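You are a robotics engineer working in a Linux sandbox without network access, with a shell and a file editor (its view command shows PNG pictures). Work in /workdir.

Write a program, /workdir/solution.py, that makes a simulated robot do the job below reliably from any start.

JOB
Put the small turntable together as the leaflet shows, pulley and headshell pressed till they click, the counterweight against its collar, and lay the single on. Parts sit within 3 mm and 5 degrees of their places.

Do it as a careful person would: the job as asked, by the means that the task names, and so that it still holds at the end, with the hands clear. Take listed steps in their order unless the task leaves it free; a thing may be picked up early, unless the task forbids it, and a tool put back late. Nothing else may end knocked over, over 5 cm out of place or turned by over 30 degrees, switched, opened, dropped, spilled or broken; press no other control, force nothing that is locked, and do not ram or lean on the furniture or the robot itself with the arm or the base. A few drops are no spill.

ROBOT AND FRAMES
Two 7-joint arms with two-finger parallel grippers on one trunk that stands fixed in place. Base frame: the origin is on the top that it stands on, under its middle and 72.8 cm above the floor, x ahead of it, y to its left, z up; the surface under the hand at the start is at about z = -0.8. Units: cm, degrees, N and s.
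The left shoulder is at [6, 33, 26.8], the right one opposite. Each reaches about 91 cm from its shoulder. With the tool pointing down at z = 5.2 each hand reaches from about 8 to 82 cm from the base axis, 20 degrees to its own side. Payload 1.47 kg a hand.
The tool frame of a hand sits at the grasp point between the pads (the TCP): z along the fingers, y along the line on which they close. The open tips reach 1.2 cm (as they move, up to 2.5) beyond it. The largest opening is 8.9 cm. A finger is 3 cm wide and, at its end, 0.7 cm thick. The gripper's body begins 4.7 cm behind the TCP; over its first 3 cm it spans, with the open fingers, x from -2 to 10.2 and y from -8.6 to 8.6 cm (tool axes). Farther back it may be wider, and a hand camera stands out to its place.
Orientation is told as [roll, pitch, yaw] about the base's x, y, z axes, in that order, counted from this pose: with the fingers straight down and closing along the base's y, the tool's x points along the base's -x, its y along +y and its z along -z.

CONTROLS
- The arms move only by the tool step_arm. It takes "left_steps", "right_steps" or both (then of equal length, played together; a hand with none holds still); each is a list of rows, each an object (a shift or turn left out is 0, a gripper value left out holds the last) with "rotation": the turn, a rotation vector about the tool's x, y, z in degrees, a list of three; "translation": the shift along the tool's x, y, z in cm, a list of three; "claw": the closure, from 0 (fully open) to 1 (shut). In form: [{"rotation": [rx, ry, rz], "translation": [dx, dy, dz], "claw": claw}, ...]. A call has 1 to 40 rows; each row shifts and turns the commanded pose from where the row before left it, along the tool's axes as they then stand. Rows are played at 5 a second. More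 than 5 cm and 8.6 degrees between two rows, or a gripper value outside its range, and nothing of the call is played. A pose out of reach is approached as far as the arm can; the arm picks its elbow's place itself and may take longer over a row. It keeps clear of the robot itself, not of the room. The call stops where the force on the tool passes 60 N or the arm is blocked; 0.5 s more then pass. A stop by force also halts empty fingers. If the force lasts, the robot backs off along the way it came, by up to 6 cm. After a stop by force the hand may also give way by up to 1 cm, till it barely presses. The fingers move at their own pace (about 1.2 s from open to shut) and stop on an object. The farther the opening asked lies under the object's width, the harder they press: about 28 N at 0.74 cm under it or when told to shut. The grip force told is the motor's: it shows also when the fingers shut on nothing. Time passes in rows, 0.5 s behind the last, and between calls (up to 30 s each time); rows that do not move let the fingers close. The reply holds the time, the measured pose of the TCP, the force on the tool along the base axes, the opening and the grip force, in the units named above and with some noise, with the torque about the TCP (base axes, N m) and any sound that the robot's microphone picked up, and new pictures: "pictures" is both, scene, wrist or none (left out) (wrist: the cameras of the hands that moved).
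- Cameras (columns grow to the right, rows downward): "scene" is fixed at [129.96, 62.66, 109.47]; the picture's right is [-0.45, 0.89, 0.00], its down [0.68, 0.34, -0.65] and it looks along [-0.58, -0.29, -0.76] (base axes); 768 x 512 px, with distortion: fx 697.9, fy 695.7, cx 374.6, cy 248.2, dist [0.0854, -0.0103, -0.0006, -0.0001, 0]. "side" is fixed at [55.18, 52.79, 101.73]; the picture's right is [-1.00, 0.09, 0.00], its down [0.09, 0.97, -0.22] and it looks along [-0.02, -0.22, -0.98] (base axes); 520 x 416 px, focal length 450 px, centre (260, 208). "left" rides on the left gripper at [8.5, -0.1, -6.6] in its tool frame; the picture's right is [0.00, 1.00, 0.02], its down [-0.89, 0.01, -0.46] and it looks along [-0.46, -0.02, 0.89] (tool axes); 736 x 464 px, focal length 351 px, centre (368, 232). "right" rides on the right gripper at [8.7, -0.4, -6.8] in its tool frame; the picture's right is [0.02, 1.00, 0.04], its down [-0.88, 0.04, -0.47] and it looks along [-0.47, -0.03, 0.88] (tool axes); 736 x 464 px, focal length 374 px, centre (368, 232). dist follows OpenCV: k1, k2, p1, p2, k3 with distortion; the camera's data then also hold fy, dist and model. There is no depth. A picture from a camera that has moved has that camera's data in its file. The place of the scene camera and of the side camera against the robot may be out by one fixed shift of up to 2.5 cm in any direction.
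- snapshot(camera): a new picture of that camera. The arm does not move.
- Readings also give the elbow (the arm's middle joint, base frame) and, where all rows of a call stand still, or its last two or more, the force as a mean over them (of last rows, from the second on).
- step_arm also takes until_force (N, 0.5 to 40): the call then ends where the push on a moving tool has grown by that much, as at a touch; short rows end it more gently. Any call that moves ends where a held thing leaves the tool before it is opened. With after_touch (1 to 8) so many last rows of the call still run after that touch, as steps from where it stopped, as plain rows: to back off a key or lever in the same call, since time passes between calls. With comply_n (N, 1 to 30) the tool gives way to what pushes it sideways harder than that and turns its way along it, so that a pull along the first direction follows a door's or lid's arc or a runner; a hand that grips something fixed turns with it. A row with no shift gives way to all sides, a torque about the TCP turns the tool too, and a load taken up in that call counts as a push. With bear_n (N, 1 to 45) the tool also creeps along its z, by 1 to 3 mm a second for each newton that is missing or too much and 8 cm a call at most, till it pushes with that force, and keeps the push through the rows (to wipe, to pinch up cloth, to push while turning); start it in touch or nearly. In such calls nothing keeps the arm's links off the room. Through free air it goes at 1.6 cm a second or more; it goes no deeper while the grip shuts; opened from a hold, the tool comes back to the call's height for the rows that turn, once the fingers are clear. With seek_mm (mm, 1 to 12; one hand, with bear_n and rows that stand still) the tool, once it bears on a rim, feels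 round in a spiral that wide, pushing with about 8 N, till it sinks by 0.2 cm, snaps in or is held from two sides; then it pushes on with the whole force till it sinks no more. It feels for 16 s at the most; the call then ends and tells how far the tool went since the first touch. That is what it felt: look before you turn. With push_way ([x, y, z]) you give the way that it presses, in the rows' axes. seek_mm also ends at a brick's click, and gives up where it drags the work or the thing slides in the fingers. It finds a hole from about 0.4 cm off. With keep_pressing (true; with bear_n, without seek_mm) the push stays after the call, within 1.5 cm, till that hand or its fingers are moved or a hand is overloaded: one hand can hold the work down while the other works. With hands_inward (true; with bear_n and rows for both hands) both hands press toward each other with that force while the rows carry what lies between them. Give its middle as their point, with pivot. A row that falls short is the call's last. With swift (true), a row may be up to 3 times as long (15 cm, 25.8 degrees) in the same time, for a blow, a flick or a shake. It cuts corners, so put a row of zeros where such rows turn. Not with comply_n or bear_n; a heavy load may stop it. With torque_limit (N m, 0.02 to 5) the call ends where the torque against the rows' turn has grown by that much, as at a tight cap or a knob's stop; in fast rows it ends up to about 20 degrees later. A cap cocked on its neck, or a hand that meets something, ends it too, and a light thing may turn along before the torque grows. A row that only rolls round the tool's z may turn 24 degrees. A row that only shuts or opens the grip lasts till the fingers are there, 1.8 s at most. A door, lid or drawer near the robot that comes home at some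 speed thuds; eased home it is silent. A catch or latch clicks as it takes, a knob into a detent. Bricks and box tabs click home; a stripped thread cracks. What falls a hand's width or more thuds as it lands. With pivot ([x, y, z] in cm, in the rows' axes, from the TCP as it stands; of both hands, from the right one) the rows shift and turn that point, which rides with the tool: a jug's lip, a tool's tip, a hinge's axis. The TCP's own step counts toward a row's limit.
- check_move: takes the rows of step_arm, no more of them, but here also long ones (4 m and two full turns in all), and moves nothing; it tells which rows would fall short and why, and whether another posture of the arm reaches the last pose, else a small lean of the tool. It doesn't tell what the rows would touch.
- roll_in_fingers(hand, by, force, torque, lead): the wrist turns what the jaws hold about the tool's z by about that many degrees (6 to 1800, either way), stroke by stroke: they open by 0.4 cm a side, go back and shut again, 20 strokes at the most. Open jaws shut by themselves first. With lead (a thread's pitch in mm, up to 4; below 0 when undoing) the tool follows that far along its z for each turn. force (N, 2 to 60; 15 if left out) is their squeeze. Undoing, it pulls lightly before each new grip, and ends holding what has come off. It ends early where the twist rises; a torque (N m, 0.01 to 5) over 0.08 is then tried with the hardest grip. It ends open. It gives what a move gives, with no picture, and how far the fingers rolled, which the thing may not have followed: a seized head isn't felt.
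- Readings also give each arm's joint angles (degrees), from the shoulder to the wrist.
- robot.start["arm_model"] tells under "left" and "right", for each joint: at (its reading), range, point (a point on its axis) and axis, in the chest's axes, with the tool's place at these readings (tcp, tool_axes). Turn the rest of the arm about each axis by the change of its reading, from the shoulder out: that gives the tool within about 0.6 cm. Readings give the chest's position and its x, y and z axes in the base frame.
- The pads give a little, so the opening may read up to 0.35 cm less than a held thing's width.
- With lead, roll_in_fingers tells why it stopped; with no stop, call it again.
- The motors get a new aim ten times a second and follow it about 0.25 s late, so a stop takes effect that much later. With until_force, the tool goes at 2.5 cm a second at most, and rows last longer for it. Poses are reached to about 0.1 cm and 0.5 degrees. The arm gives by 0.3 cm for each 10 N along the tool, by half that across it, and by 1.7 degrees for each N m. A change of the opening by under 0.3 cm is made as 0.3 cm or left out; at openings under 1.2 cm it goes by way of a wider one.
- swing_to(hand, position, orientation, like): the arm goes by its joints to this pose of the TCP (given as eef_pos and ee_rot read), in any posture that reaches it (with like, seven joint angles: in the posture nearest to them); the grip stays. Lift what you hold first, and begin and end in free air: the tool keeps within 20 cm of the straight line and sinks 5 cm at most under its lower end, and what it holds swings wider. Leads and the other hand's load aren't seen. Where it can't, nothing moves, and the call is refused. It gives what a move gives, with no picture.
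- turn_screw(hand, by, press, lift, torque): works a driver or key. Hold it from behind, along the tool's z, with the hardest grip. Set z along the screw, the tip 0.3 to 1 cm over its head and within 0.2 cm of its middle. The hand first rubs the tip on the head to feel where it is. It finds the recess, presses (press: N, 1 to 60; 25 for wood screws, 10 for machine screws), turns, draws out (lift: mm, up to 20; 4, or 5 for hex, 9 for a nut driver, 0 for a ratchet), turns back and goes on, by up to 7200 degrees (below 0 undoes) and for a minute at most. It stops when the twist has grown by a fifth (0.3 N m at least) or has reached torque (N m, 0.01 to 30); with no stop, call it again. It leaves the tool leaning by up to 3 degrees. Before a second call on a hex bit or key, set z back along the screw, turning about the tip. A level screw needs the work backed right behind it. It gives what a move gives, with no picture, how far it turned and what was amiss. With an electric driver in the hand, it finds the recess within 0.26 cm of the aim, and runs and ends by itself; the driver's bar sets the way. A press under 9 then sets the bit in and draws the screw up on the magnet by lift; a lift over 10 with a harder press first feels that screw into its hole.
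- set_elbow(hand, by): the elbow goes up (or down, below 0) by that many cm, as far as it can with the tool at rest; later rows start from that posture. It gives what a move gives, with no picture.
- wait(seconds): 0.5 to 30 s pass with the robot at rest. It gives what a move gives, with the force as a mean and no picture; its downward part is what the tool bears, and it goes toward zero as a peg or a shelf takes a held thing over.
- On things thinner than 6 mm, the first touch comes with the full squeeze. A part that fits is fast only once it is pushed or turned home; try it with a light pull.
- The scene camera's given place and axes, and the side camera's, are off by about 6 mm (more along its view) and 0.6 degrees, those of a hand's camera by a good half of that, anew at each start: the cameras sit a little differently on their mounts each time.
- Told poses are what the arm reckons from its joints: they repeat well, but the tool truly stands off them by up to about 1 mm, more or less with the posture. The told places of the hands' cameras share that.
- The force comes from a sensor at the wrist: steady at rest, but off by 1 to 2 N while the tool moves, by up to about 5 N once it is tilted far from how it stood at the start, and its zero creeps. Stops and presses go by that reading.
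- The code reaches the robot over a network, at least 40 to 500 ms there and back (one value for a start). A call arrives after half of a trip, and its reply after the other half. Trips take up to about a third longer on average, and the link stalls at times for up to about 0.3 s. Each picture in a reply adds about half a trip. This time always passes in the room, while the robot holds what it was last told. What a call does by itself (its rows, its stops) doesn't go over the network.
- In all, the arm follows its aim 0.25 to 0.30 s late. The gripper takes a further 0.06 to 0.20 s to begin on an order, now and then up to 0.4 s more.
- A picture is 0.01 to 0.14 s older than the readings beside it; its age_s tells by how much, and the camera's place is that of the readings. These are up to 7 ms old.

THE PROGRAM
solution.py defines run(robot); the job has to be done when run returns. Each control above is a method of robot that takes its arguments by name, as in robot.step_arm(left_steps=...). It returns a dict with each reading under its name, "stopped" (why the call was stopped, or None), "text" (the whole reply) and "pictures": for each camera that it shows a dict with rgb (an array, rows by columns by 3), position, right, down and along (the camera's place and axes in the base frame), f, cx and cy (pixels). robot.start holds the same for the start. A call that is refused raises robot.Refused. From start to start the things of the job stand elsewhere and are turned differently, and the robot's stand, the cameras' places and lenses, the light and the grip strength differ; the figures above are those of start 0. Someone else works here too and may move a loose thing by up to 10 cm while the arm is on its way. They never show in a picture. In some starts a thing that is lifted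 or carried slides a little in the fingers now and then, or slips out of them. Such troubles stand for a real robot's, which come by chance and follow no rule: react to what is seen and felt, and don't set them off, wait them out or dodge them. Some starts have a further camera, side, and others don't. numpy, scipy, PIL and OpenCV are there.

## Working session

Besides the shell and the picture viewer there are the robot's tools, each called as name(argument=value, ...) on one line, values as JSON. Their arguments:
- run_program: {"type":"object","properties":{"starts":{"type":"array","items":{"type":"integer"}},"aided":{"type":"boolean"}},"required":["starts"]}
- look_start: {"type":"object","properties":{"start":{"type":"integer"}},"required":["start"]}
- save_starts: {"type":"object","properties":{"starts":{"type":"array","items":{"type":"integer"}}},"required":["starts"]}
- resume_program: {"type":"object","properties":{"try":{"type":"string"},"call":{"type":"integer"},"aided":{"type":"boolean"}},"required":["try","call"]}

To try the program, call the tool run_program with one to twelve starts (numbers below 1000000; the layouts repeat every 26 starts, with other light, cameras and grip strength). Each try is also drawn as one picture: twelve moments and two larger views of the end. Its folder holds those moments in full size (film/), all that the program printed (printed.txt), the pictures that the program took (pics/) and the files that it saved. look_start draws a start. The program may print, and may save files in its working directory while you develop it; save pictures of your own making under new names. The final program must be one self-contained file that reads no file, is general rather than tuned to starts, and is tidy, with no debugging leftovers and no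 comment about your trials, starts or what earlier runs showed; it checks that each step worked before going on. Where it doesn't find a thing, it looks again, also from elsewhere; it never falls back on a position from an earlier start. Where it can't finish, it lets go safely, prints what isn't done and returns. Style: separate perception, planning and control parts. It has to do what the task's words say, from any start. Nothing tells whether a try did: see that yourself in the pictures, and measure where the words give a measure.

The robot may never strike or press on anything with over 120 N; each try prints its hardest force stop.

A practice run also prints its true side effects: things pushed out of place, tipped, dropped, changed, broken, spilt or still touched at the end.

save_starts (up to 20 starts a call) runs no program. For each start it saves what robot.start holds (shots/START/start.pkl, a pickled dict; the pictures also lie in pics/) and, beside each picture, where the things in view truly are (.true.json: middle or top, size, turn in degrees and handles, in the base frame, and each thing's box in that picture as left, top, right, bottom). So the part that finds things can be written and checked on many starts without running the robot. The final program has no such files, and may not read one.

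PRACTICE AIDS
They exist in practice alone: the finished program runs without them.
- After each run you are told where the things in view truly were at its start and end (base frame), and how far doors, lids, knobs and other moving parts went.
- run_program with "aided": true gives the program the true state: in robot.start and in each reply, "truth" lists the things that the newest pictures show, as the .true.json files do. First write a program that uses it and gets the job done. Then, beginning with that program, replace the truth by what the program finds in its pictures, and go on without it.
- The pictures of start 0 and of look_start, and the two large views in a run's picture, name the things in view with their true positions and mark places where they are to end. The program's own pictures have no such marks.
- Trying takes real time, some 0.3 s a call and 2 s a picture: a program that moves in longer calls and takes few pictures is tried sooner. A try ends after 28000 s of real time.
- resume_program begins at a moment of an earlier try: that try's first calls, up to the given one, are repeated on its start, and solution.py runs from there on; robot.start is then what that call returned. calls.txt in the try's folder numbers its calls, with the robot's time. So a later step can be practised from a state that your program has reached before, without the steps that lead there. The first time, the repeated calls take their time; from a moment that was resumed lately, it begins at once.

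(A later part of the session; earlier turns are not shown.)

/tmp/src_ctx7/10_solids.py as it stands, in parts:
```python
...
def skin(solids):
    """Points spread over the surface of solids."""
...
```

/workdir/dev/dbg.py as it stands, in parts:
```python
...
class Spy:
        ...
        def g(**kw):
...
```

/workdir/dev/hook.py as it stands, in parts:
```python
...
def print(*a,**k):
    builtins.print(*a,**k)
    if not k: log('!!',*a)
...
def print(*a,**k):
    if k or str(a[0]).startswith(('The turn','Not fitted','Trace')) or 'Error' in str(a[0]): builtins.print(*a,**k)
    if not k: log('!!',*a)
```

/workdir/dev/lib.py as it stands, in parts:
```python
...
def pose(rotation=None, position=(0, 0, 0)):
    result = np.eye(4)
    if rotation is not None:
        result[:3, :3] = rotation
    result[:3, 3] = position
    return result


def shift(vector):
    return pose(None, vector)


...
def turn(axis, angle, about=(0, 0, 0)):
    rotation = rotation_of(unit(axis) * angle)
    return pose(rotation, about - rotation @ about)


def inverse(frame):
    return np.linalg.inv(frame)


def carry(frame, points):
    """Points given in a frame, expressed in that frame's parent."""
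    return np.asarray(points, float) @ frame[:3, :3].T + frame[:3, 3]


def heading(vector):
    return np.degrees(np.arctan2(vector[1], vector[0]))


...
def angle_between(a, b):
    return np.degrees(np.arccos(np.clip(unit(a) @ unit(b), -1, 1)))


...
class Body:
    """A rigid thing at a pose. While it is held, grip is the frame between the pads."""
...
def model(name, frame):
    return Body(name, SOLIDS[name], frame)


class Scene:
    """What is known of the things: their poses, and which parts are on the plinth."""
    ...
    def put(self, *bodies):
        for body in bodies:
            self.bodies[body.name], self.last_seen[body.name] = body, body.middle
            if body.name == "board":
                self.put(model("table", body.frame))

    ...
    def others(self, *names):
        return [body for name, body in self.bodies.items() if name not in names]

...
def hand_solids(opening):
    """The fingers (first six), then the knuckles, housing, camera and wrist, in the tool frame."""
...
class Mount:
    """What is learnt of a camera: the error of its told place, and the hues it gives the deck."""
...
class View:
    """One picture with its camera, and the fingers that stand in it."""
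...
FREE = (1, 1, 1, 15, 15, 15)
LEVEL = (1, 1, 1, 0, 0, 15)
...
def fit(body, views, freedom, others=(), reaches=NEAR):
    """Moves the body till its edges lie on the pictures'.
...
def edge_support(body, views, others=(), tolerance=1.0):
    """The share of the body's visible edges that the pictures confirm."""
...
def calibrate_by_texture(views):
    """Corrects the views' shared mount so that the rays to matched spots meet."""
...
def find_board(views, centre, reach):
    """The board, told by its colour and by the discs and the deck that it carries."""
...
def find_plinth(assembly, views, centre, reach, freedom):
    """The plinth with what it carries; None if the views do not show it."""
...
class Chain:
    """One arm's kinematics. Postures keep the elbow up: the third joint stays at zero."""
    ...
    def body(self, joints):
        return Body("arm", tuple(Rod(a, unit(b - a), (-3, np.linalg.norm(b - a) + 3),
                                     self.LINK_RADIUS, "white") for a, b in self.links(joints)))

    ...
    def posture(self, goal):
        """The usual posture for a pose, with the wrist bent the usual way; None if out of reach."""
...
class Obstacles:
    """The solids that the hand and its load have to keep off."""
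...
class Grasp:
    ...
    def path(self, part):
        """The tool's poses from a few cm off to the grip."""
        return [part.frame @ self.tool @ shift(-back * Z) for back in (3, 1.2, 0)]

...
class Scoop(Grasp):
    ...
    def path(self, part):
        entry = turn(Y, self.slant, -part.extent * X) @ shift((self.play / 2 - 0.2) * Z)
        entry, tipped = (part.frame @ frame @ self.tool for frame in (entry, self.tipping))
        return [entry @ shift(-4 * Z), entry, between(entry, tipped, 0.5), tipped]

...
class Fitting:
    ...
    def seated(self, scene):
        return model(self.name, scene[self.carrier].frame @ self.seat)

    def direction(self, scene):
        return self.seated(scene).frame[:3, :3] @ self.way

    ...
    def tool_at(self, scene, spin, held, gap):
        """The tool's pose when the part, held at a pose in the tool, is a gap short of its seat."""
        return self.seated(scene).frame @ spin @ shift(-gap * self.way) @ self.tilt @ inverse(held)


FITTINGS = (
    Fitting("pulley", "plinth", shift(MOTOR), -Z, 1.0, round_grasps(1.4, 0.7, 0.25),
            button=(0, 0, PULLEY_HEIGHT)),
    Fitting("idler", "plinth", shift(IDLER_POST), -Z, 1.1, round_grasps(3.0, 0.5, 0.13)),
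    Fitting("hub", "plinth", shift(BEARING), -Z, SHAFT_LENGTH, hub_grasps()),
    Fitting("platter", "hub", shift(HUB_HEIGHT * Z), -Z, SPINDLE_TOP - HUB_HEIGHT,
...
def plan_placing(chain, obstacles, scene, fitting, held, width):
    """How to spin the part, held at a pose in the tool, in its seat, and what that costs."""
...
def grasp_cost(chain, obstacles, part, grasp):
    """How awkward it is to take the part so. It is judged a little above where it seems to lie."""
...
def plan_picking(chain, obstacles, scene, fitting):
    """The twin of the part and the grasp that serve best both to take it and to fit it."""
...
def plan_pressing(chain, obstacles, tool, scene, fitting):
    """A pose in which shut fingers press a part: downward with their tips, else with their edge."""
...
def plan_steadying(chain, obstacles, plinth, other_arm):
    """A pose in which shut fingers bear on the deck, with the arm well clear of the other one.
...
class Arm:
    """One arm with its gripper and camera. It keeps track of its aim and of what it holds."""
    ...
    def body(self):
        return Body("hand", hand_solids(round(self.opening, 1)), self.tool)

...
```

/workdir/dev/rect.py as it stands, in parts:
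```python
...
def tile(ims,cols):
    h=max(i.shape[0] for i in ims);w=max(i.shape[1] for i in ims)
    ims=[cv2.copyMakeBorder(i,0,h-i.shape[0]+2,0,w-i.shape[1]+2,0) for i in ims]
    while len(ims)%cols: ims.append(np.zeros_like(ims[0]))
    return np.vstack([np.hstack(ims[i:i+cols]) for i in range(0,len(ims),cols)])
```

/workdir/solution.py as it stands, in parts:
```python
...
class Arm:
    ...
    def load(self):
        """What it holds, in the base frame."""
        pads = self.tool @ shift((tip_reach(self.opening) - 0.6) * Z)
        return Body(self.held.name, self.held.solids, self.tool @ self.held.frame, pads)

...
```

View /workdir/runs/052_start25/film.png

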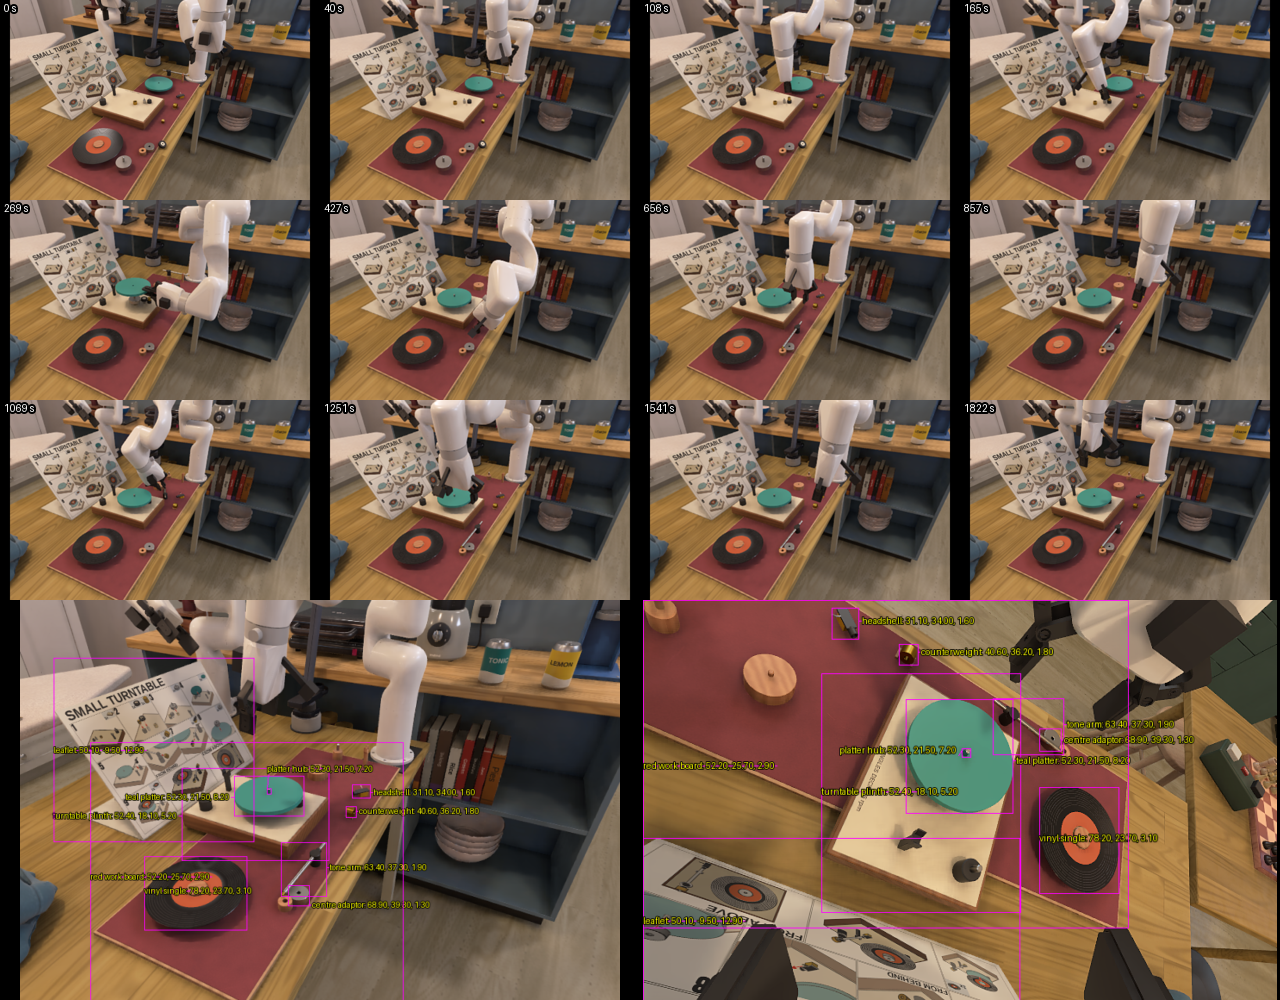

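save_starts(starts=[25,51,77,103,129,155,181,207])

```text
shots/25: start.pkl, pics/000_scene.true.json, pics/000_right.true.json, pics/000_left.true.json, pics/000_side.true.json
shots/51: start.pkl, pics/000_scene.true.json, pics/000_right.true.json, pics/000_left.true.json, pics/000_side.true.json
shots/77: start.pkl, pics/000_scene.true.json, pics/000_right.true.json, pics/000_left.true.json, pics/000_side.true.json
shots/103: start.pkl, pics/000_scene.true.json, pics/000_right.true.json, pics/000_left.true.json, pics/000_side.true.json
shots/129: start.pkl, pics/000_scene.true.json, pics/000_right.true.json, pics/000_left.true.json, pics/000_side.true.json
shots/155: start.pkl, pics/000_scene.true.json, pics/000_right.true.json, pics/000_left.true.json, pics/000_side.true.json
shots/181: start.pkl, pics/000_scene.true.json, pics/000_right.true.json, pics/000_left.true.json, pics/000_side.true.json
shots/207: start.pkl, pics/000_scene.true.json, pics/000_right.true.json, pics/000_left.true.json, pics/000_side.true.json
```

```bash
cd /workdir && cp solution.py dev/solution_052.py && cp -r src dev/src_052 && cat > /tmp/t1.py <<'E'
import json,glob,numpy as np
rows=[]
for d in sorted(glob.glob('/workdir/shots/*/'),key=lambda p:(int(p.split('/')[-2])%26,int(p.split('/')[-2]))):
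    s=int(d.split('/')[-2]);T={}
    for f in glob.glob(d+'pics/*.true.json'):
        for t in json.load(open(f))['things']: T[t['name']]=t
    p,b,l=T['turntable plinth'],T['red work board'],T['leaflet']
    a=np.radians(b['yaw']+180);R=np.array([[np.cos(a),np.sin(a),0],[-np.sin(a),np.cos(a),0],[0,0,1]])
    print(s,s%26,p['centre'],p['yaw'],p.get('tilt'),'rel',(R@np.subtract(p['centre'],b['centre'])).round(1),'board',b['centre'],b['yaw'],'leaf',(R@np.subtract(l['centre'],b['centre'])).round(1),(l['yaw']-b['yaw']+180)%360-180)
print(l,p)
E
python3 /tmp/t1.py
```

```text
0 0 [60.4, 20.5, 5.0] 3.0 0 rel [ 2.1 -1.8  2.5] board [58.3, 22.3, 2.5] -179.0 leaf [  1.4 -32.7  10. ] -3.0
26 0 [60.4, 20.5, 5.0] 3.0 0 rel [ 2.1 -1.8  2.5] board [58.3, 22.3, 2.5] -179.0 leaf [  1.4 -32.7  10. ] -3.0
52 0 [60.4, 20.5, 5.0] 3.0 0 rel [ 2.1 -1.7  2.5] board [58.3, 22.2, 2.5] -179.0 leaf [  1.4 -32.6  10. ] -3.0
1 1 [54.4, 13.3, 5.2] -170.0 0 rel [ 0.1 -4.7  2.5] board [54.3, 18.0, 2.7] 180.0 leaf [ -3.9 -31.3  10. ] -9.0
27 1 [54.4, 13.3, 5.2] -170.0 0 rel [ 0.1 -4.7  2.5] board [54.3, 18.0, 2.7] 180.0 leaf [ -3.9 -31.3  10. ] -9.0
2 2 [53.5, 18.2, 5.3] -163.0 0 rel [ 0.  -4.9  2.5] board [53.2, 23.1, 2.8] -177.0 leaf [ -0.8 -27.4  10. ] -1.0
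28 2 [53.5, 18.2, 5.3] -163.0 0 rel [ 0.  -4.9  2.5] board [53.2, 23.1, 2.8] -177.0 leaf [ -0.8 -27.4  10. ] -1.0
3 3 [57.2, 10.0, 5.2] 170.0 0 rel [-1.2 -5.1  2.6] board [58.5, 15.1, 2.6] 179.0 leaf [ -0.7 -30.4  10. ] -4.0
29 3 [57.2, 10.0, 5.2] 170.0 0 rel [-1.2 -5.1  2.6] board [58.5, 15.1, 2.6] 179.0 leaf [ -0.7 -30.4  10. ] -4.0
55 3 [57.2, 10.0, 5.2] 170.0 0 rel [-1.2 -5.1  2.6] board [58.5, 15.1, 2.6] 179.0 leaf [ -0.7 -30.4  10. ] -4.0
4 4 [56.7, 17.8, 5.4] -169.0 0 rel [-1.9 -4.4  2.5] board [58.0, 22.4, 2.9] -173.0 leaf [  0.4 -31.9  10. ] 6.0
30 4 [56.7, 17.8, 5.4] -169.0 0 rel [-1.9 -4.4  2.5] board [58.0, 22.4, 2.9] -173.0 leaf [  0.4 -32.   10. ] 6.0
5 5 [58.5, 12.6, 5.4] 172.0 0 rel [-1.2 -4.9  2.5] board [59.5, 17.5, 2.9] -178.0 leaf [  1.7 -33.3  10. ] 6.0
31 5 [58.5, 12.6, 5.4] 172.0 0 rel [-1.2 -4.9  2.5] board [59.5, 17.5, 2.9] -178.0 leaf [  1.7 -33.3  10. ] 6.0
57 5 [58.5, 12.6, 5.4] 172.0 0 rel [-1.2 -4.9  2.5] board [59.5, 17.5, 2.9] -178.0 leaf [  1.7 -33.3  10. ] 6.0
6 6 [55.1, 10.8, 5.3] 174.0 0 rel [-1.4 -5.5  2.6] board [56.7, 16.2, 2.7] 178.0 leaf [ -3.8 -33.5  10. ] 1.0
32 6 [55.1, 10.8, 5.3] 174.0 0 rel [-1.4 -5.5  2.6] board [56.7, 16.2, 2.7] 178.0 leaf [ -3.9 -33.2  10. ] 0.0
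58 6 [55.1, 10.8, 5.3] 174.0 0 rel [-1.4 -5.5  2.6] board [56.7, 16.2, 2.7] 178.0 leaf [ -4.2 -32.8  10. ] -1.0
7 7 [56.4, 17.7, 4.9] 178.0 0 rel [-1.4 -3.8  2.5] board [57.9, 21.5, 2.4] 179.0 leaf [-13.4 -31.5  10. ] 5.0
33 7 [56.4, 17.7, 4.9] 178.0 0 rel [-1.4 -3.8  2.5] board [57.9, 21.5, 2.4] 179.0 leaf [-13.4 -31.5  10. ] 5.0
59 7 [56.4, 17.7, 4.9] 178.0 0 rel [-1.4 -3.8  2.5] board [57.9, 21.5, 2.4] 179.0 leaf [-13.4 -31.5  10. ] 5.0
8 8 [57.3, 9.9, 5.4] -170.0 0 rel [-1.  -3.1  2.6] board [58.6, 12.9, 2.8] 175.0 leaf [  0.3 -31.8  10. ] 1.0
34 8 [57.3, 9.9, 5.4] -170.0 0 rel [-1.  -3.1  2.6] board [58.6, 12.9, 2.8] 175.0 leaf [  0.3 -31.8  10. ] 1.0
9 9 [53.8, 11.4, 5.3] 176.0 0 rel [-1.2 -5.8  2.5] board [55.4, 17.1, 2.8] 176.0 leaf [-11.7 -30.8  10. ] 0.0
35 9 [53.8, 11.4, 5.3] 176.0 0 rel [-1.2 -5.9  2.5] board [55.4, 17.2, 2.8] 176.0 leaf [-11.7 -30.9  10. ] 0.0
61 9 [53.8, 11.4, 5.3] 176.0 0 rel [-1.2 -5.9  2.5] board [55.4, 17.2, 2.8] 176.0 leaf [-11.7 -30.9  10. ] 0.0
10 10 [55.6, 16.9, 4.9] -166.0 0 rel [-1.1 -2.4  2.5] board [56.4, 19.4, 2.4] -174.0 leaf [ -9.  -32.5  10. ] -10.0
36 10 [55.6, 16.9, 4.9] -166.0 0 rel [-1.1 -2.4  2.5] board [56.4, 19.4, 2.4] -174.0 leaf [ -9.  -32.5  10. ] -10.0
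11 11 [54.2, 10.8, 5.5] 177.0 0 rel [-0.6 -4.4  2.6] board [55.2, 15.1, 2.9] 175.0 leaf [ -8.8 -30.6  10. ] -6.0
37 11 [54.2, 10.8, 5.5] 177.0 0 rel [-0.6 -4.4  2.6] board [55.2, 15.1, 2.9] 175.0 leaf [ -8.8 -30.6  10. ] -6.0
63 11 [54.2, 10.8, 5.5] 177.0 0 rel [-0.6 -4.4  2.6] board [55.2, 15.1, 2.9] 175.0 leaf [ -8.8 -30.6  10. ] -6.0
12 12 [54.5, 24.0, 4.9] 172.0 0 rel [-1.7 -5.1  2.5] board [55.7, 29.3, 2.4] -174.0 leaf [ -5.  -29.9  10. ] 6.0
38 12 [54.5, 24.0, 4.9] 172.0 0 rel [-1.7 -5.1  2.5] board [55.7, 29.3, 2.4] -174.0 leaf [ -5.  -29.9  10. ] 6.0
25 25 [52.4, 18.1, 5.2] -87.0 1 rel [-0.3 -7.6  2.3] board [52.2, 25.7, 2.9] -176.0 leaf [ -4.6 -35.   10. ] -2.0
51 25 [52.4, 18.1, 5.2] -87.0 1 rel [-0.3 -7.6  2.3] board [52.2, 25.7, 2.9] -176.0 leaf [ -4.6 -35.   10. ] -2.0
77 25 [52.4, 18.1, 5.2] -87.0 1 rel [-0.3 -7.6  2.3] board [52.2, 25.7, 2.9] -176.0 leaf [ -4.6 -35.   10. ] -2.0
103 25 [52.4, 18.1, 5.2] -87.0 1 rel [-0.3 -7.6  2.3] board [52.2, 25.7, 2.9] -176.0 leaf [ -4.6 -35.   10. ] -2.0
129 25 [52.4, 18.1, 5.2] -87.0 1 rel [-0.3 -7.6  2.3] board [52.2, 25.7, 2.9] -176.0 leaf [ -4.6 -35.   10. ] -2.0
155 25 [52.4, 18.1, 5.2] -87.0 1 rel [-0.3 -7.6  2.3] board [52.2, 25.7, 2.9] -176.0 leaf [ -4.6 -35.   10. ] -2.0
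181 25 [52.4, 18.1, 5.2] -87.0 1 rel [-0.3 -7.6  2.3] board [52.2, 25.7, 2.9] -176.0 leaf [ -4.6 -35.   10. ] -2.0
207 25 [52.4, 18.1, 5.2] -87.0 1 rel [-0.3 -7.6  2.3] board [52.2, 25.7, 2.9] -176.0 leaf [ -4.6 -35.   10. ] -2.0
{'name': 'leaflet', 'centre': [50.1, -9.5, 12.9], 'size': [42.0, 19.3, 26.5], 'yaw': -178.0, 'tilt': 0, 'foot_top_z': [-0.3, 26.2], 'box': [0, 260, 73, 419]} {'name': 'turntable plinth', 'centre': [52.4, 18.1, 5.2], 'size': [27.0, 20.0, 9.8], 'yaw': -87.0, 'tilt': 1, 'foot_top_z': [0.0, 10.4], 'box': [0, 189, 255, 358]}
```

```bash
cd /workdir; cat /tmp/p1.py; cat src/40_kinematics.py src/42_views.py
```

```text
exec(open('/workdir/dev/off.py').read())
for s in list(range(13))[int(sys.argv[1])::2]:
    d,B=load(s);S=Scene();S.put(*B.values());L=Chain(d,'left');R=Chain(d,'right');o=[];t=time.time()
    for f in FITTINGS:
        obs=Obstacles([*S.others(f.name),model('leaflet',S['board'].frame)])
        p=plan_picking(L,obs,S,f)
        if p is None: o.append(f.name[:3]+' NONE');g=f.grasps[0]
        else: g=p[1];o.append('%s g%d %.1f'%(f.name[:3],f.grasps.index(g),grasp_cost(L,obs,*p)))
        sp,c=plan_placing(L,obs,S,f,inverse(g.tool),g.width);o[-1]+='/%.1f'%c
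        if not f.goes_down:
            T=f.tool_at(S,sp,inverse(g.tool),0);t1=time.time();LL=L.links(L.posture(T))
            ob=Obstacles([*S.others(f.name),model('leaflet',S['board'].frame),Body('h',hand_solids(2.),T)])
            G=plan_steadying(R,ob,S['plinth'],LL)
            if G is None: o[-1]+=' [no hold]'
            else: q=R.posture(G);o[-1]+=' [%s l%.0f %.0f %.0f %.0fs]'%(carry(inverse(S['plinth'].frame)@G,2.4*Z)[:2].round(),angle_between(G[:3,2],-Z),ob.gaps(R.links(q),20).min(),cdist(R.links(q),LL).min(),time.time()-t1)
        S.put(f.seated(S));S.assembled.append(f.name)
    print(s,'%.0fs'%(time.time()-t),' | '.join(o),flush=True)
# ======================================================================================
# Planning: postures, clearances, routes and grasps
# ======================================================================================


def tool_pose(position, camera_side, lean=0.0):
    """The tool pointing down, its camera toward a heading and its wrist leaning that way."""
    return shift(position) @ turn(Z, camera_side) @ turn(Y, lean) @ turn(X, 180)


class Chain:
    """One arm's kinematics. Postures keep the elbow up: the third joint stays at zero."""

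    ELBOW_UP, ALL = [0, 1, 3, 4, 5, 6], list(range(7))
    LINK_RADIUS = 7.0
    # How far the arm may lean back and turn outward or inward; beyond that the room is not seen.
    BACKWARD_LEAN, OUTWARD_TURN, INWARD_TURN = 38.0, 55.0, 110.0

    def __init__(self, start, hand):
        arm = start["arm_model"][hand]
        chest = pose(np.transpose(start["chest axes"]), start["chest position"])
        self.readings, self.limits = np.array(arm["at"]), np.array(arm["range"])
        self.points = carry(chest, arm["point"])
        self.axes = unit(np.array(arm["axis"]) @ chest[:3, :3].T)
        self.tool = chest @ pose(np.transpose(arm["tool_axes"]), arm["tcp"])
        self.shoulder = self.points[0]

    def forward(self, joints):
        """The tool's pose, and each joint's point and axis."""
        rotation, offset, points, axes = np.eye(3), np.zeros(3), [], []
        for point, axis, angle in zip(self.points, self.axes, joints - self.readings):
            points.append(rotation @ point + offset)
            axes.append(rotation @ axis)
            rotation = rotation @ rotation_of(axis * angle)
            offset = points[-1] - rotation @ point
        return pose(rotation, offset) @ self.tool, np.array(points), np.array(axes)

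    def links(self, joints):
        """The two ends of each link from the elbow to the hand."""
        tool, points, _ = self.forward(joints)
        corners = [points[3], points[5], points[6], carry(tool, -17 * Z)]
        return list(zip(corners, corners[1:]))

    def body(self, joints):
        return Body("arm", tuple(Rod(a, unit(b - a), (-3, np.linalg.norm(b - a) + 3),
                                     self.LINK_RADIUS, "white") for a, b in self.links(joints)))

    def solve(self, goal, seed, moving=ELBOW_UP):
        """Joints that reach the goal, continued from the seed; None if there are none."""
        joints = np.array(seed, float)
        for _ in range(25):
            tool, points, axes = self.forward(joints)
            twist = cv2.Rodrigues(goal[:3, :3] @ tool[:3, :3].T)[0].ravel()
            error = np.concatenate([goal[:3, 3] - tool[:3, 3], 20 * twist])
            if error @ error < 0.002:
                return joints
            jacobian = np.hstack([np.cross(axes, tool[:3, 3] - points), 20 * axes])[moving]
            step = np.degrees(jacobian @ np.linalg.solve(jacobian.T @ jacobian + np.eye(6), error))
            joints[moving] += step * min(1, 35 / np.abs(step).max())
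        return None

    def posture(self, goal):
        """The usual posture for a pose, with the wrist bent the usual way; None if out of reach."""
        azimuth = heading(goal[:3, 3] - 20 * goal[:3, 2] - self.shoulder) * self.axes[0, 2]
        for forearm in (0, 80, -80):
            seed = np.array([azimuth, 10, 0, 100, forearm, 70, 0])
            tool, _, axes = self.forward(seed)
            side = aligning(goal[:3, 2], tool[:3, 2])[:3, :3] @ goal[:3, 0]
            seed[6] = heading(side @ tool[:3, :3]) * (axes[6] @ tool[:3, 2])
            joints = self.solve(goal, seed)
            if joints is not None:
                joints = wrapped(joints)
                if self.strain(joints) < np.inf and abs(joints[6]) < self.limits[6, 1] - 7:
                    return joints
        return None

    def strain(self, joints):
        """Grows near joint limits and singular postures; infinite where they are too near."""
        room = np.minimum(joints - self.limits[:, 0], self.limits[:, 1] - joints)
        inward = joints[0] + joints[2]
        room[0] = min(self.OUTWARD_TURN + inward, self.INWARD_TURN - inward)
        room[1] = self.BACKWARD_LEAN + joints[1] * max(toward(joints[0])[0], 0.6)
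        elbow, wrist = joints[3], joints[5]
        if room.min() < 2 or elbow < 30 or wrist < 8:
            return np.inf
        shortfalls = np.r_[1 - room / (20, 20, 20, 15, 50, 40, 35), 2 - elbow / 28,
                           1.3 - wrist / 27]
        return 2 * (np.maximum(shortfalls, 0) ** 2).sum()

    def trace(self, poses, joints):
        """The worst strain on the way through the poses, from the given joints on."""
        worst = 0.0
        for goal in poses:
            joints = self.solve(goal, joints)
            worst = np.inf if joints is None else max(worst, self.strain(joints))
            if worst == np.inf:
                break
        return worst

    def steady_stretch(self, poses, joints):
        """How many poses the arm passes, moving all joints as it likes, till its elbow sways."""
        limit = max(22, abs(joints[2]) + 10)
        for count, goal in enumerate(poses, 1):
            joints = self.solve(goal, joints, self.ALL)
            if joints is None or abs(joints[2]) > limit:
                return count
        return len(poses)


def hand_skin(opening):
    return skin(hand_solids(round(opening, 1)))


class Obstacles:
    """The solids that the hand and its load have to keep off."""

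    def __init__(self, bodies):
        placed = [(solid, body.frame @ solid.frame) for body in bodies for solid in body.solids
                  if not isinstance(solid, Spot)]
        self.solids = [(solid, inverse(frame)) for solid, frame in placed]
        self.centres = np.array([frame[:3, 3] for _, frame in placed])
        self.extents = np.array([np.abs(frame[:3, :3]) @ solid.half for solid, frame in placed])

    def gaps(self, points, enough):
        """The distance from the points to each solid, cut off at enough."""
        low, high = points.min(0) - enough, points.max(0) + enough
        near = np.all((self.centres + self.extents > low) & (self.centres - self.extents < high), 1)
        gaps = np.full(len(self.solids), float(enough))
        for index in np.flatnonzero(near):
            solid, unframe = self.solids[index]
            gaps[index] = min(enough, solid.distance(carry(unframe, points)).min())
        return gaps

    def crowding(self, points, poses):
        """Grows as points that ride through the poses come near things; infinite if they touch."""
        gaps = np.min([self.gaps(carry(frame, points), 0.8) for frame in poses], axis=0)
        return np.inf if gaps.min() < 0.03 else 3 * ((1 - gaps / 0.8) ** 2).sum()


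def spaced(corners, pace, spin):
    """Poses along the corners that speed up and slow down, at most pace and spin apart."""
    lengths = [max(np.divide(separation(a, b), (pace, spin))) + 1e-9
               for a, b in zip(corners, corners[1:])]
    marks = np.r_[0, np.cumsum(lengths)]
    speeds = np.array([1 / 3])
    while speeds.sum() < marks[-1]:
        ramp = np.arange(1, len(speeds) + 2) / 3
        speeds = np.minimum(1, np.minimum(ramp, ramp[::-1]))
    places = np.interp(np.cumsum(speeds) / speeds.sum() * marks[-1], marks, range(len(corners)))
    legs = np.minimum(places.astype(int), len(corners) - 2)
    return [between(corners[leg], corners[leg + 1], at - leg) for leg, at in zip(legs, places)]


def sweeps(chain, start, goal):
    """Ways between two poses: straight with a short or long turn, and along the joints' arcs."""
    _, _, z, w = Rotation.from_matrix((goal @ inverse(start))[:3, :3]).as_quat()
    short = wrapped(2 * heading((w, z)))
    tilted = turn(Z, -short, goal[:3, 3]) @ goal
    for angle in (short, short - 360 * np.sign(short)):
        distance, tilt = separation(start, tilted)
        shares = np.linspace(0, 1, 2 + int(max(distance / 2.5, (abs(angle) + tilt) / 10)))
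        for early in (0, 1, -1):
            poses = []
            for share in shares:
                lead = early * min(share, 1 - share)
                frame = turn(Z, (share + lead) * angle) @ between(start, tilted, share - lead)
                poses.append(pose(frame[:3, :3], between(start, goal, share)[:3, 3]))
            yield poses
    ends = [chain.posture(frame) for frame in (start, goal)]
    if all(joints is not None for joints in ends):
        count = 3 + int(np.abs(ends[0] - ends[1]).max() / 3)
        yield [start, *(chain.forward(j)[0] for j in np.linspace(*ends, count)[1:-1]), goal]


def plan_leg(chain, joints, start, goal, riders, obstacles, margin=3.0):
    """Corner poses of a way to the goal, raised till the riding points clear everything."""
    needed = np.min([obstacles.gaps(carry(end, riders), margin) for end in (start, goal)], 0) - 0.1
    best, best_cost = None, np.inf
    for sweep in sweeps(chain, start, goal):
        lowest = min(start[2, 3], goal[2, 3])
        for height in lowest + np.array([0, 2, 4, 7, 10, 14, 19, 25]):
            poses = [shift(max(height - frame[2, 3], 0) * Z) @ frame for frame in sweep]
            if all((obstacles.gaps(carry(f, riders), margin) >= needed).all() for f in poses):
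                onward = poses if height > start[2, 3] + 1 else poses[1:]
                strain = chain.trace([*onward, goal], joints)
                if strain + len(poses) / 10 < best_cost:
                    best, best_cost = [*poses, goal], strain + len(poses) / 10
                if strain < 1.5:
                    return best
    if best is None and margin > 1:
        return plan_leg(chain, joints, start, goal, riders, obstacles, margin / 2)
    return best


def plan_route(chain, joints, start, goal, riders, obstacles):
    """A direct way to the goal or, failing that, one by a pose above and beside either end."""
    route = plan_leg(chain, joints, start, goal, riders, obstacles)
    for offset, end in product(((-12, 0, 10), (0, 12, 10), (12, 0, 10)), (goal, start)):
        via = shift(offset) @ end
        posture = None if route else chain.posture(via)
        if posture is not None and obstacles.gaps(carry(via, riders), 2).min() == 2:
            first = plan_leg(chain, joints, start, via, riders, obstacles)
            second = first and plan_leg(chain, posture, via, goal, riders, obstacles)
            route = second and first + second
    return route


def cheapest(options, further_cost):
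    """The best option of (cost, option) pairs, or None, and its cost with the further one added."""
    best, best_cost = None, np.inf
    for cost, option in sorted(options, key=lambda pair: pair[0]):
        if cost > best_cost - 0.1:
            break
        cost += further_cost(option)
        if cost < best_cost:
            best, best_cost = option, cost
    return best, best_cost


def aimed(camera, tool, target, distance, raised=8):
    """The tool shifted till its camera sees the target, some degrees over the picture's middle."""
    return shift(target - carry(tool @ camera @ turn(X, raised), distance * Z)) @ tool


def pose_cost(chain, obstacles, poses, opening):
    """How awkward it is for the hand to pass through the poses."""
    crowding = obstacles.crowding(hand_skin(opening), poses)
    joints = chain.posture(poses[0]) if crowding < np.inf else None
    if joints is None:
        return np.inf
    return crowding + chain.trace(poses, joints) + (joints[6] / 200) ** 2


def plan_viewpoint(chain, camera, obstacles, target, distance, side, lean):
    """A tool pose that looks at the target, as near to the wished side and lean as is easy."""
    outward = np.cross(target - chain.shoulder, Z)
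    options = [((swing / 45) ** 2 + (tilt / 30) ** 2,
                aimed(camera, turn(outward, tilt) @ tool_pose(ORIGIN, side + swing, lean),
                      target, distance))
               for swing, tilt in product(range(-180, 180, 30), range(-30, 61, 15))]
    return cheapest(options, lambda tool: 3 * pose_cost(chain, obstacles, [tool], MAX_OPENING))[0]


def plan_close_look(chain, camera, obstacles, riders, tool, part):
    """A pose, turned like the tool, from which the camera looks past the fingers at the part."""

    def effort(goal):
        joints = chain.posture(goal)
        if joints is None or obstacles.gaps(carry(goal, riders), 2).min() < 2:
            return np.inf
        return chain.strain(joints)

    distance = 15 + min(part.extent, 6)
    options = [(farther / 5 + (19 - raised) / 10,
                aimed(camera, tool, part.middle, distance + farther, raised))
               for farther, raised in product((0, 3, 6, 10), (19, 10, 0))]
    options += [(4 + height / 5, shift(height * Z) @ tool) for height in (5, 8, 12)]
    return cheapest(options, effort)[0]


def plan_lookout(chain, camera, joints, obstacles, eye, target):
    """A tool pose whose camera watches the target from a point, at any roll."""
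    facing = shift(eye) @ aligning(Z, target - eye)

    def effort(tool):
        cost = pose_cost(chain, obstacles, [tool], MAX_OPENING)
        return cost if cost == np.inf else cost + np.abs(chain.posture(tool) - joints).sum() / 200

    return cheapest([(0, facing @ turn(Z, roll) @ turn(X, -8) @ inverse(camera))
                     for roll in range(0, 360, 15)], effort)[0]
```

```bash
cd /workdir && cat > /tmp/p2.py <<'E'
exec(open('/workdir/dev/off.py').read())
def feas(s,yaw=None,rel=None,back=None):
    d,B=load(s);S=Scene();S.put(*B.values());L=Chain(d,'left');R=Chain(d,'right');o=[];t=time.time();bf=S['board'].frame
    if yaw is not None: S.put(model('plinth',bf@shift((*rel,0))@turn(Z,yaw)))
    leaf=model('leaflet',bf@shift(-back*Y)) if back is not None else leaflet_zone(S)
    trunk=[model('mast',pose()),model('pillar',shift((6,33,0))),leaf]
    for f in FITTINGS:
        obs=Obstacles([*S.others(f.name),*trunk])
        p=plan_picking(L,obs,S,f) if f.name in S else None
        if p is None: o.append(f.name[:3]+' NONE');g=f.grasps[0]
        else: g=p[1];o.append('%s g%d %.0f'%(f.name[:3],f.grasps.index(g),grasp_cost(L,obs,*p)))
        sp,c=plan_placing(L,obs,S,f,inverse(g.tool),g.width);o[-1]+='/%.0f'%c
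        if not f.goes_down and sp is not None:
            T=f.tool_at(S,sp,inverse(g.tool),0);P,H=L,R;o[-1]+=' side%.0f'%heading(T[:3,0])
            Ts=[T]
            if f.button:
                if f.direction(S)[1]>.5: P,H=R,L;Ts=[]
                Ts.append(plan_pressing(P,obs,T,S,f))
            for T in Ts:
                if T is None: o[-1]+=' [no press]';continue
                limbs=P.body(P.posture(T))
                ob=Obstacles([*S.others(f.name),*trunk,Body('h',hand_solids(2.),T@shift(2*Z)),limbs])
                G=plan_steadying(H,ob,S['plinth'],limbs)
                if G is None: o[-1]+=' [no hold]'
                else: o[-1]+=' [%s l%.0f]'%(carry(inverse(S['plinth'].frame)@G,2.4*Z)[:2].round(),angle_between(G[:3,2],-Z))
        S.put(f.seated(S));S.assembled.append(f.name)
    print(s,yaw,back,'%.0fs'%(time.time()-t),' | '.join(o),flush=True)
E
cat > /tmp/p3.py <<'E'
exec(open('/tmp/p2.py').read())
for b in (0,3,5,7): feas(25,back=b)
E
cat > /tmp/p4.py <<'E'
exec(open('/tmp/p2.py').read())
feas(25,90,(0,-7.6),5)
for s in (8,12):
  for y in (-90,90): feas(s,y,(0,-7.6),5)
E
export OMP_NUM_THREADS=1 OPENBLAS_NUM_THREADS=1; python3 /tmp/p3.py & python3 /tmp/p4.py > /tmp/o4; wait; cat /tmp/o4
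```

```text
25 None 0 91s pul g0 2/1 | idl g6 2/0 | hub g1 0/0 | pla g5 2/4 | ton NONE/inf | cou g3 3/1 side-166 [[ 2. -8.] l33] | hea g0 3/0 side3 [no hold] [no hold] | ada g0 1/1 | sin g0 0/4
25 None 3 79s pul g0 2/1 | idl g6 2/0 | hub g1 0/0 | pla g5 2/4 | ton g2 2/2 | cou g3 3/1 side179 [[ 5. -8.] l33] | hea g0 3/0 side3 [no hold] [no hold] | ada g0 1/1 | sin g0 0/4
25 None 5 79s pul g0 2/1 | idl g6 2/0 | hub g1 0/0 | pla g5 2/4 | ton g2 2/2 | cou g3 3/1 side179 [[ 5. -8.] l33] | hea g0 3/0 side3 [no hold] [no hold] | ada g0 1/1 | sin g0 0/4
25 None 7 85s pul g0 2/1 | idl g6 2/0 | hub g1 0/0 | pla g5 2/4 | ton g2 2/2 | cou g3 3/1 side179 [[ 5. -8.] l33] | hea g0 3/0 side3 [no hold] [no hold] | ada g0 1/1 | sin g0 0/4
25 90 5 58s pul g0 2/1 | idl g6 2/0 | hub g1 0/0 | pla g5 2/4 | ton g2 2/2 | cou g0 3/0 side4 [[-4.  9.] l15] | hea g5 4/0 side4 [[2. 8.] l15] [[2. 8.] l15] | ada g0 1/1 | sin g0 0/4
8 -90 5 93s pul g0 1/1 | idl g0 4/0 | hub g1 0/0 | pla g0 2/3 | ton g0 1/1 | cou g3 1/1 side175 [[ 5. -8.] l33] | hea g1 2/0 side-5 [no hold] [no hold] | ada g0 2/1 | sin g0 0/4
8 90 5 45s pul g0 1/1 | idl g0 4/0 | hub g1 0/0 | pla g0 2/3 | ton g1 1/0 | cou g3 1/0 side-5 [[ 2. -8.] l15] | hea g9 2/1 side-5 [[2. 8.] l15] [[2. 8.] l33] | ada g0 2/1 | sin g0 0/4
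12 -90 5 89s pul g0 3/1 | idl g0 3/0 | hub g2 0/0 | pla g0 4/3 | ton g2 2/2 | cou g3 3/1 side-178 [no hold] | hea g0 3/0 side6 [no hold] [no hold] | ada g0 2/1 | sin g0 0/4
12 90 5 65s pul g0 3/1 | idl g0 3/0 | hub g2 0/0 | pla g0 4/3 | ton g2 2/2 | cou g0 3/0 side6 [[-4.  9.] l15] | hea g9 3/0 side6 [[2. 8.] l15] [[5. 8.] l33] | ada g0 2/1 | sin g0 0/4
```

```bash
cd /workdir && ls runs/052_start25/pics | grep png | head -22 | tr '\n' ' '; python3 - <<'E'
import sys;sys.path.insert(0,'dev')
from rect import tile
import cv2,glob
P=sorted(glob.glob('runs/052_start25/pics/*.png'))
r=[p for p in P if 'right' in p];l=[p for p in P if 'left' in p]
cv2.imwrite('/tmp/a.png',tile([cv2.imread(p) for p in ('shots/25/pics/000_scene.png','shots/25/pics/000_side.png',r[1],l[7])],2))
E
```

```text
000_left.png 000_right.png 000_scene.png 000_side.png 001_scene.png 002_left.png 003_side.png 010_left.png 012_left.png 015_left.png 017_left.png 023_left.png 026_left.png 028_left.png 031_left.png 034_right.png 038_left.png 042_left.png 051_left.png 053_left.png 063_left.png 078_left.png 
```

View /tmp/a.png

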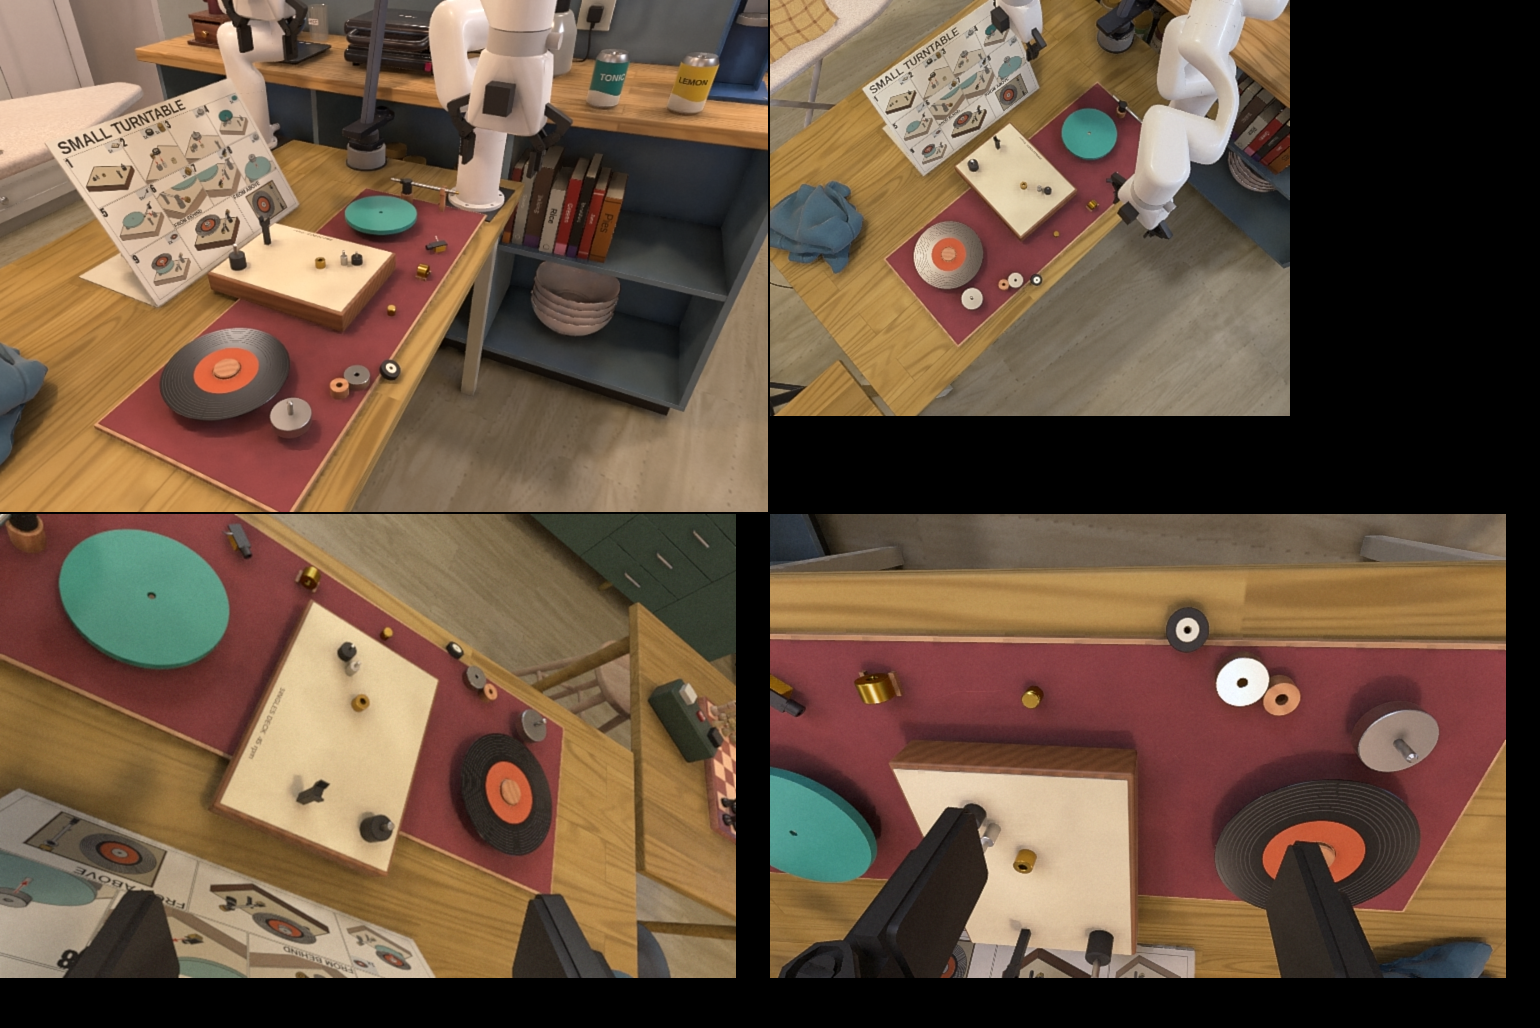

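```bash
cd /workdir && cat src/10_solids.py | sed -n 120,191p; cat > /tmp/t2.py <<'E'
exec(open('/workdir/dev/off.py').read())
from PIL import Image
import re
def survey(run):
    m=Mount();P=sorted(glob.glob(f'/workdir/runs/{run}/pics/*_left.png'));P=[p for p in P if int(p.split('/')[-1][:3])>3][:8];V=[]
    for p in P:
        j=json.load(open(p[:-3]+'json'));j['rgb']=np.array(Image.open(p).convert('RGB'));V.append(View(j,m))
    j=json.load(open(f'/workdir/runs/{run}/pics/000_left.json'))
    d=pickle.load(open('/workdir/shots/25/start.pkl','rb'))
    class R: start=d
    cam=Arm(R,'left').camera
    for v in V: v.fingers=[Body('fingers',hand_solids(8.9)[:6],v.told@inverse(cam))]
    return V
if __name__=='__main__':
  for run in sys.argv[1:]:
    V=survey(run);calibrate_by_texture(V);c=np.mean([v.eye for v in V],0)*(1,1,0)-10*Y
    board,_=find_board(V,c,20);p=find_plinth(model('plinth',pose()),V,board.position,25,LEVEL);q=fit(p,V,FREE)
    print(run,board.position,p.position,q.position,'tilt %.2f'%angle_between(q.up,Z),'%.2f %.2f'%(edge_support(p,V),edge_support(q,V)),'overhang %.1f'%(-15-carry(inverse(board.frame)@p.frame,skin(p.solids))[:,1].min()),flush=True)
E
python3 /tmp/t2.py $(ls runs | grep '^052\|^048')
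```

```text
@dataclass
class Body:
    """A rigid thing at a pose. While it is held, grip is the frame between the pads."""

    name: str
    solids: tuple
    frame: np.ndarray = field(default_factory=pose)
    grip: np.ndarray = None

    @property
    def position(self):
        return self.frame[:3, 3]

    @property
    def up(self):
        return self.frame[:3, 2]

    @property
    def middle(self):
        """The centre of its main solid."""
        return carry(self.frame, self.solids[0].frame[:3, 3])

    @property
    def pivot(self):
        """The frame in which it shifts and turns when it is fitted."""
        return shift(self.middle) if self.grip is None else self.grip

    @property
    def extent(self):
        """Half the length of its longest solid."""
        return max(solid.half.max() for solid in self.solids)

    @property
    def is_round(self):
        """Whether it looks the same however it is spun about its z."""
        return all(isinstance(solid, Rod) and np.abs(solid.frame[:2, 2:]).max() < 1e-6
                   for solid in self.solids)

    def at(self, frame):
        return Body(self.name, self.solids, frame, self.grip)

    def distance(self, points):
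        local = carry(inverse(self.frame), points)
        return np.min([s.distance(carry(s.unframe, local)) for s in self.solids], axis=0)


def apart_from(body, bodies):
    return [other for other in bodies if other.name != body.name]


def joined(bodies):
    """The bodies as one, with the first one's name and frame."""
    base = inverse(bodies[0].frame)
    solids = tuple(solid.moved(base @ body.frame) for body in bodies for solid in body.solids)
    return Body(bodies[0].name, solids, bodies[0].frame)


@lru_cache(maxsize=None)
def skin(solids):
    """Points spread over the surface of solids."""
    patches = []
    for solid in solids:
        spacing = np.clip(solid.reach / 5, 0.4, 1.3)
        counts = np.ceil(2 * solid.half / spacing).astype(int) + 1
        grid = np.array(list(product(*(np.linspace(-1, 1, n) for n in counts))))
        grid = grid[np.abs(grid).max(1) == 1]
        if isinstance(solid, Rod):
            grid[:, :2] = unit(grid[:, :2]) * np.abs(grid[:, :2]).max(1, keepdims=True)
        patches.append(carry(solid.frame, grid * solid.half))
    return np.concatenate(patches)


048_start13 [56.84 14.36  0.  ] [57.23  8.38 -0.2 ] [57.23  8.36 -0.21] tilt 0.30 0.72 0.73 overhang 3.5
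048_start14 [57.92 19.68  0.  ] [55.69 13.33 -0.05] [55.68 13.28 -0.06] tilt 0.47 0.66 0.67 overhang 1.7
048_start15 [51.76 24.52  0.  ] [50.85 19.83  0.05] [50.85 19.84  0.06] tilt 0.12 0.79 0.80 overhang 1.0
052_start16 [52.81 16.29  0.  ] [51.47 13.74  0.38] [51.47 13.74  0.38] tilt 0.05 0.69 0.69 overhang -1.3
052_start17 [54.43 20.63  0.  ] [55.36 18.42  0.08] [55.36 18.44  0.08] tilt 0.20 0.75 0.75 overhang -1.6
052_start18 [52.69 14.9   0.  ] [50.82 10.25  0.77] [50.81 10.22  0.77] tilt 0.25 0.74 0.74 overhang -0.2
052_start19 [55.12 22.83  0.  ] [53.62 17.31 -0.03] [53.63 17.29 -0.04] tilt 0.21 0.71 0.72 overhang 1.8
052_start20 [53.68 24.58  0.  ] [53.   21.42  0.02] [53.01 21.42  0.01] tilt 0.16 0.70 0.70 overhang -1.9
052_start21 [51.8  23.38  0.  ] [51.53 17.4   0.14] [51.52 17.4   0.13] tilt 0.07 0.70 0.70 overhang 3.6
052_start22 [56.26 19.19  0.  ] [54.81 14.55 -0.11] [54.82 14.55 -0.11] tilt 0.06 0.72 0.72 overhang 0.4
052_start23 [53.7  19.92  0.  ] [54.9  14.62  0.09] [54.89 14.61  0.09] tilt 0.20 0.76 0.77 overhang 1.6
052_start24 [55.16 16.33  0.  ] [56.18 11.12  0.53] [56.17 11.14  0.53] tilt 0.16 0.74 0.74 overhang 1.0
052_start25 [51.82 25.59  0.  ] [52.35 18.18  0.59] [52.34 18.3   0.43] tilt 1.52 0.63 0.73 overhang 6.0
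```

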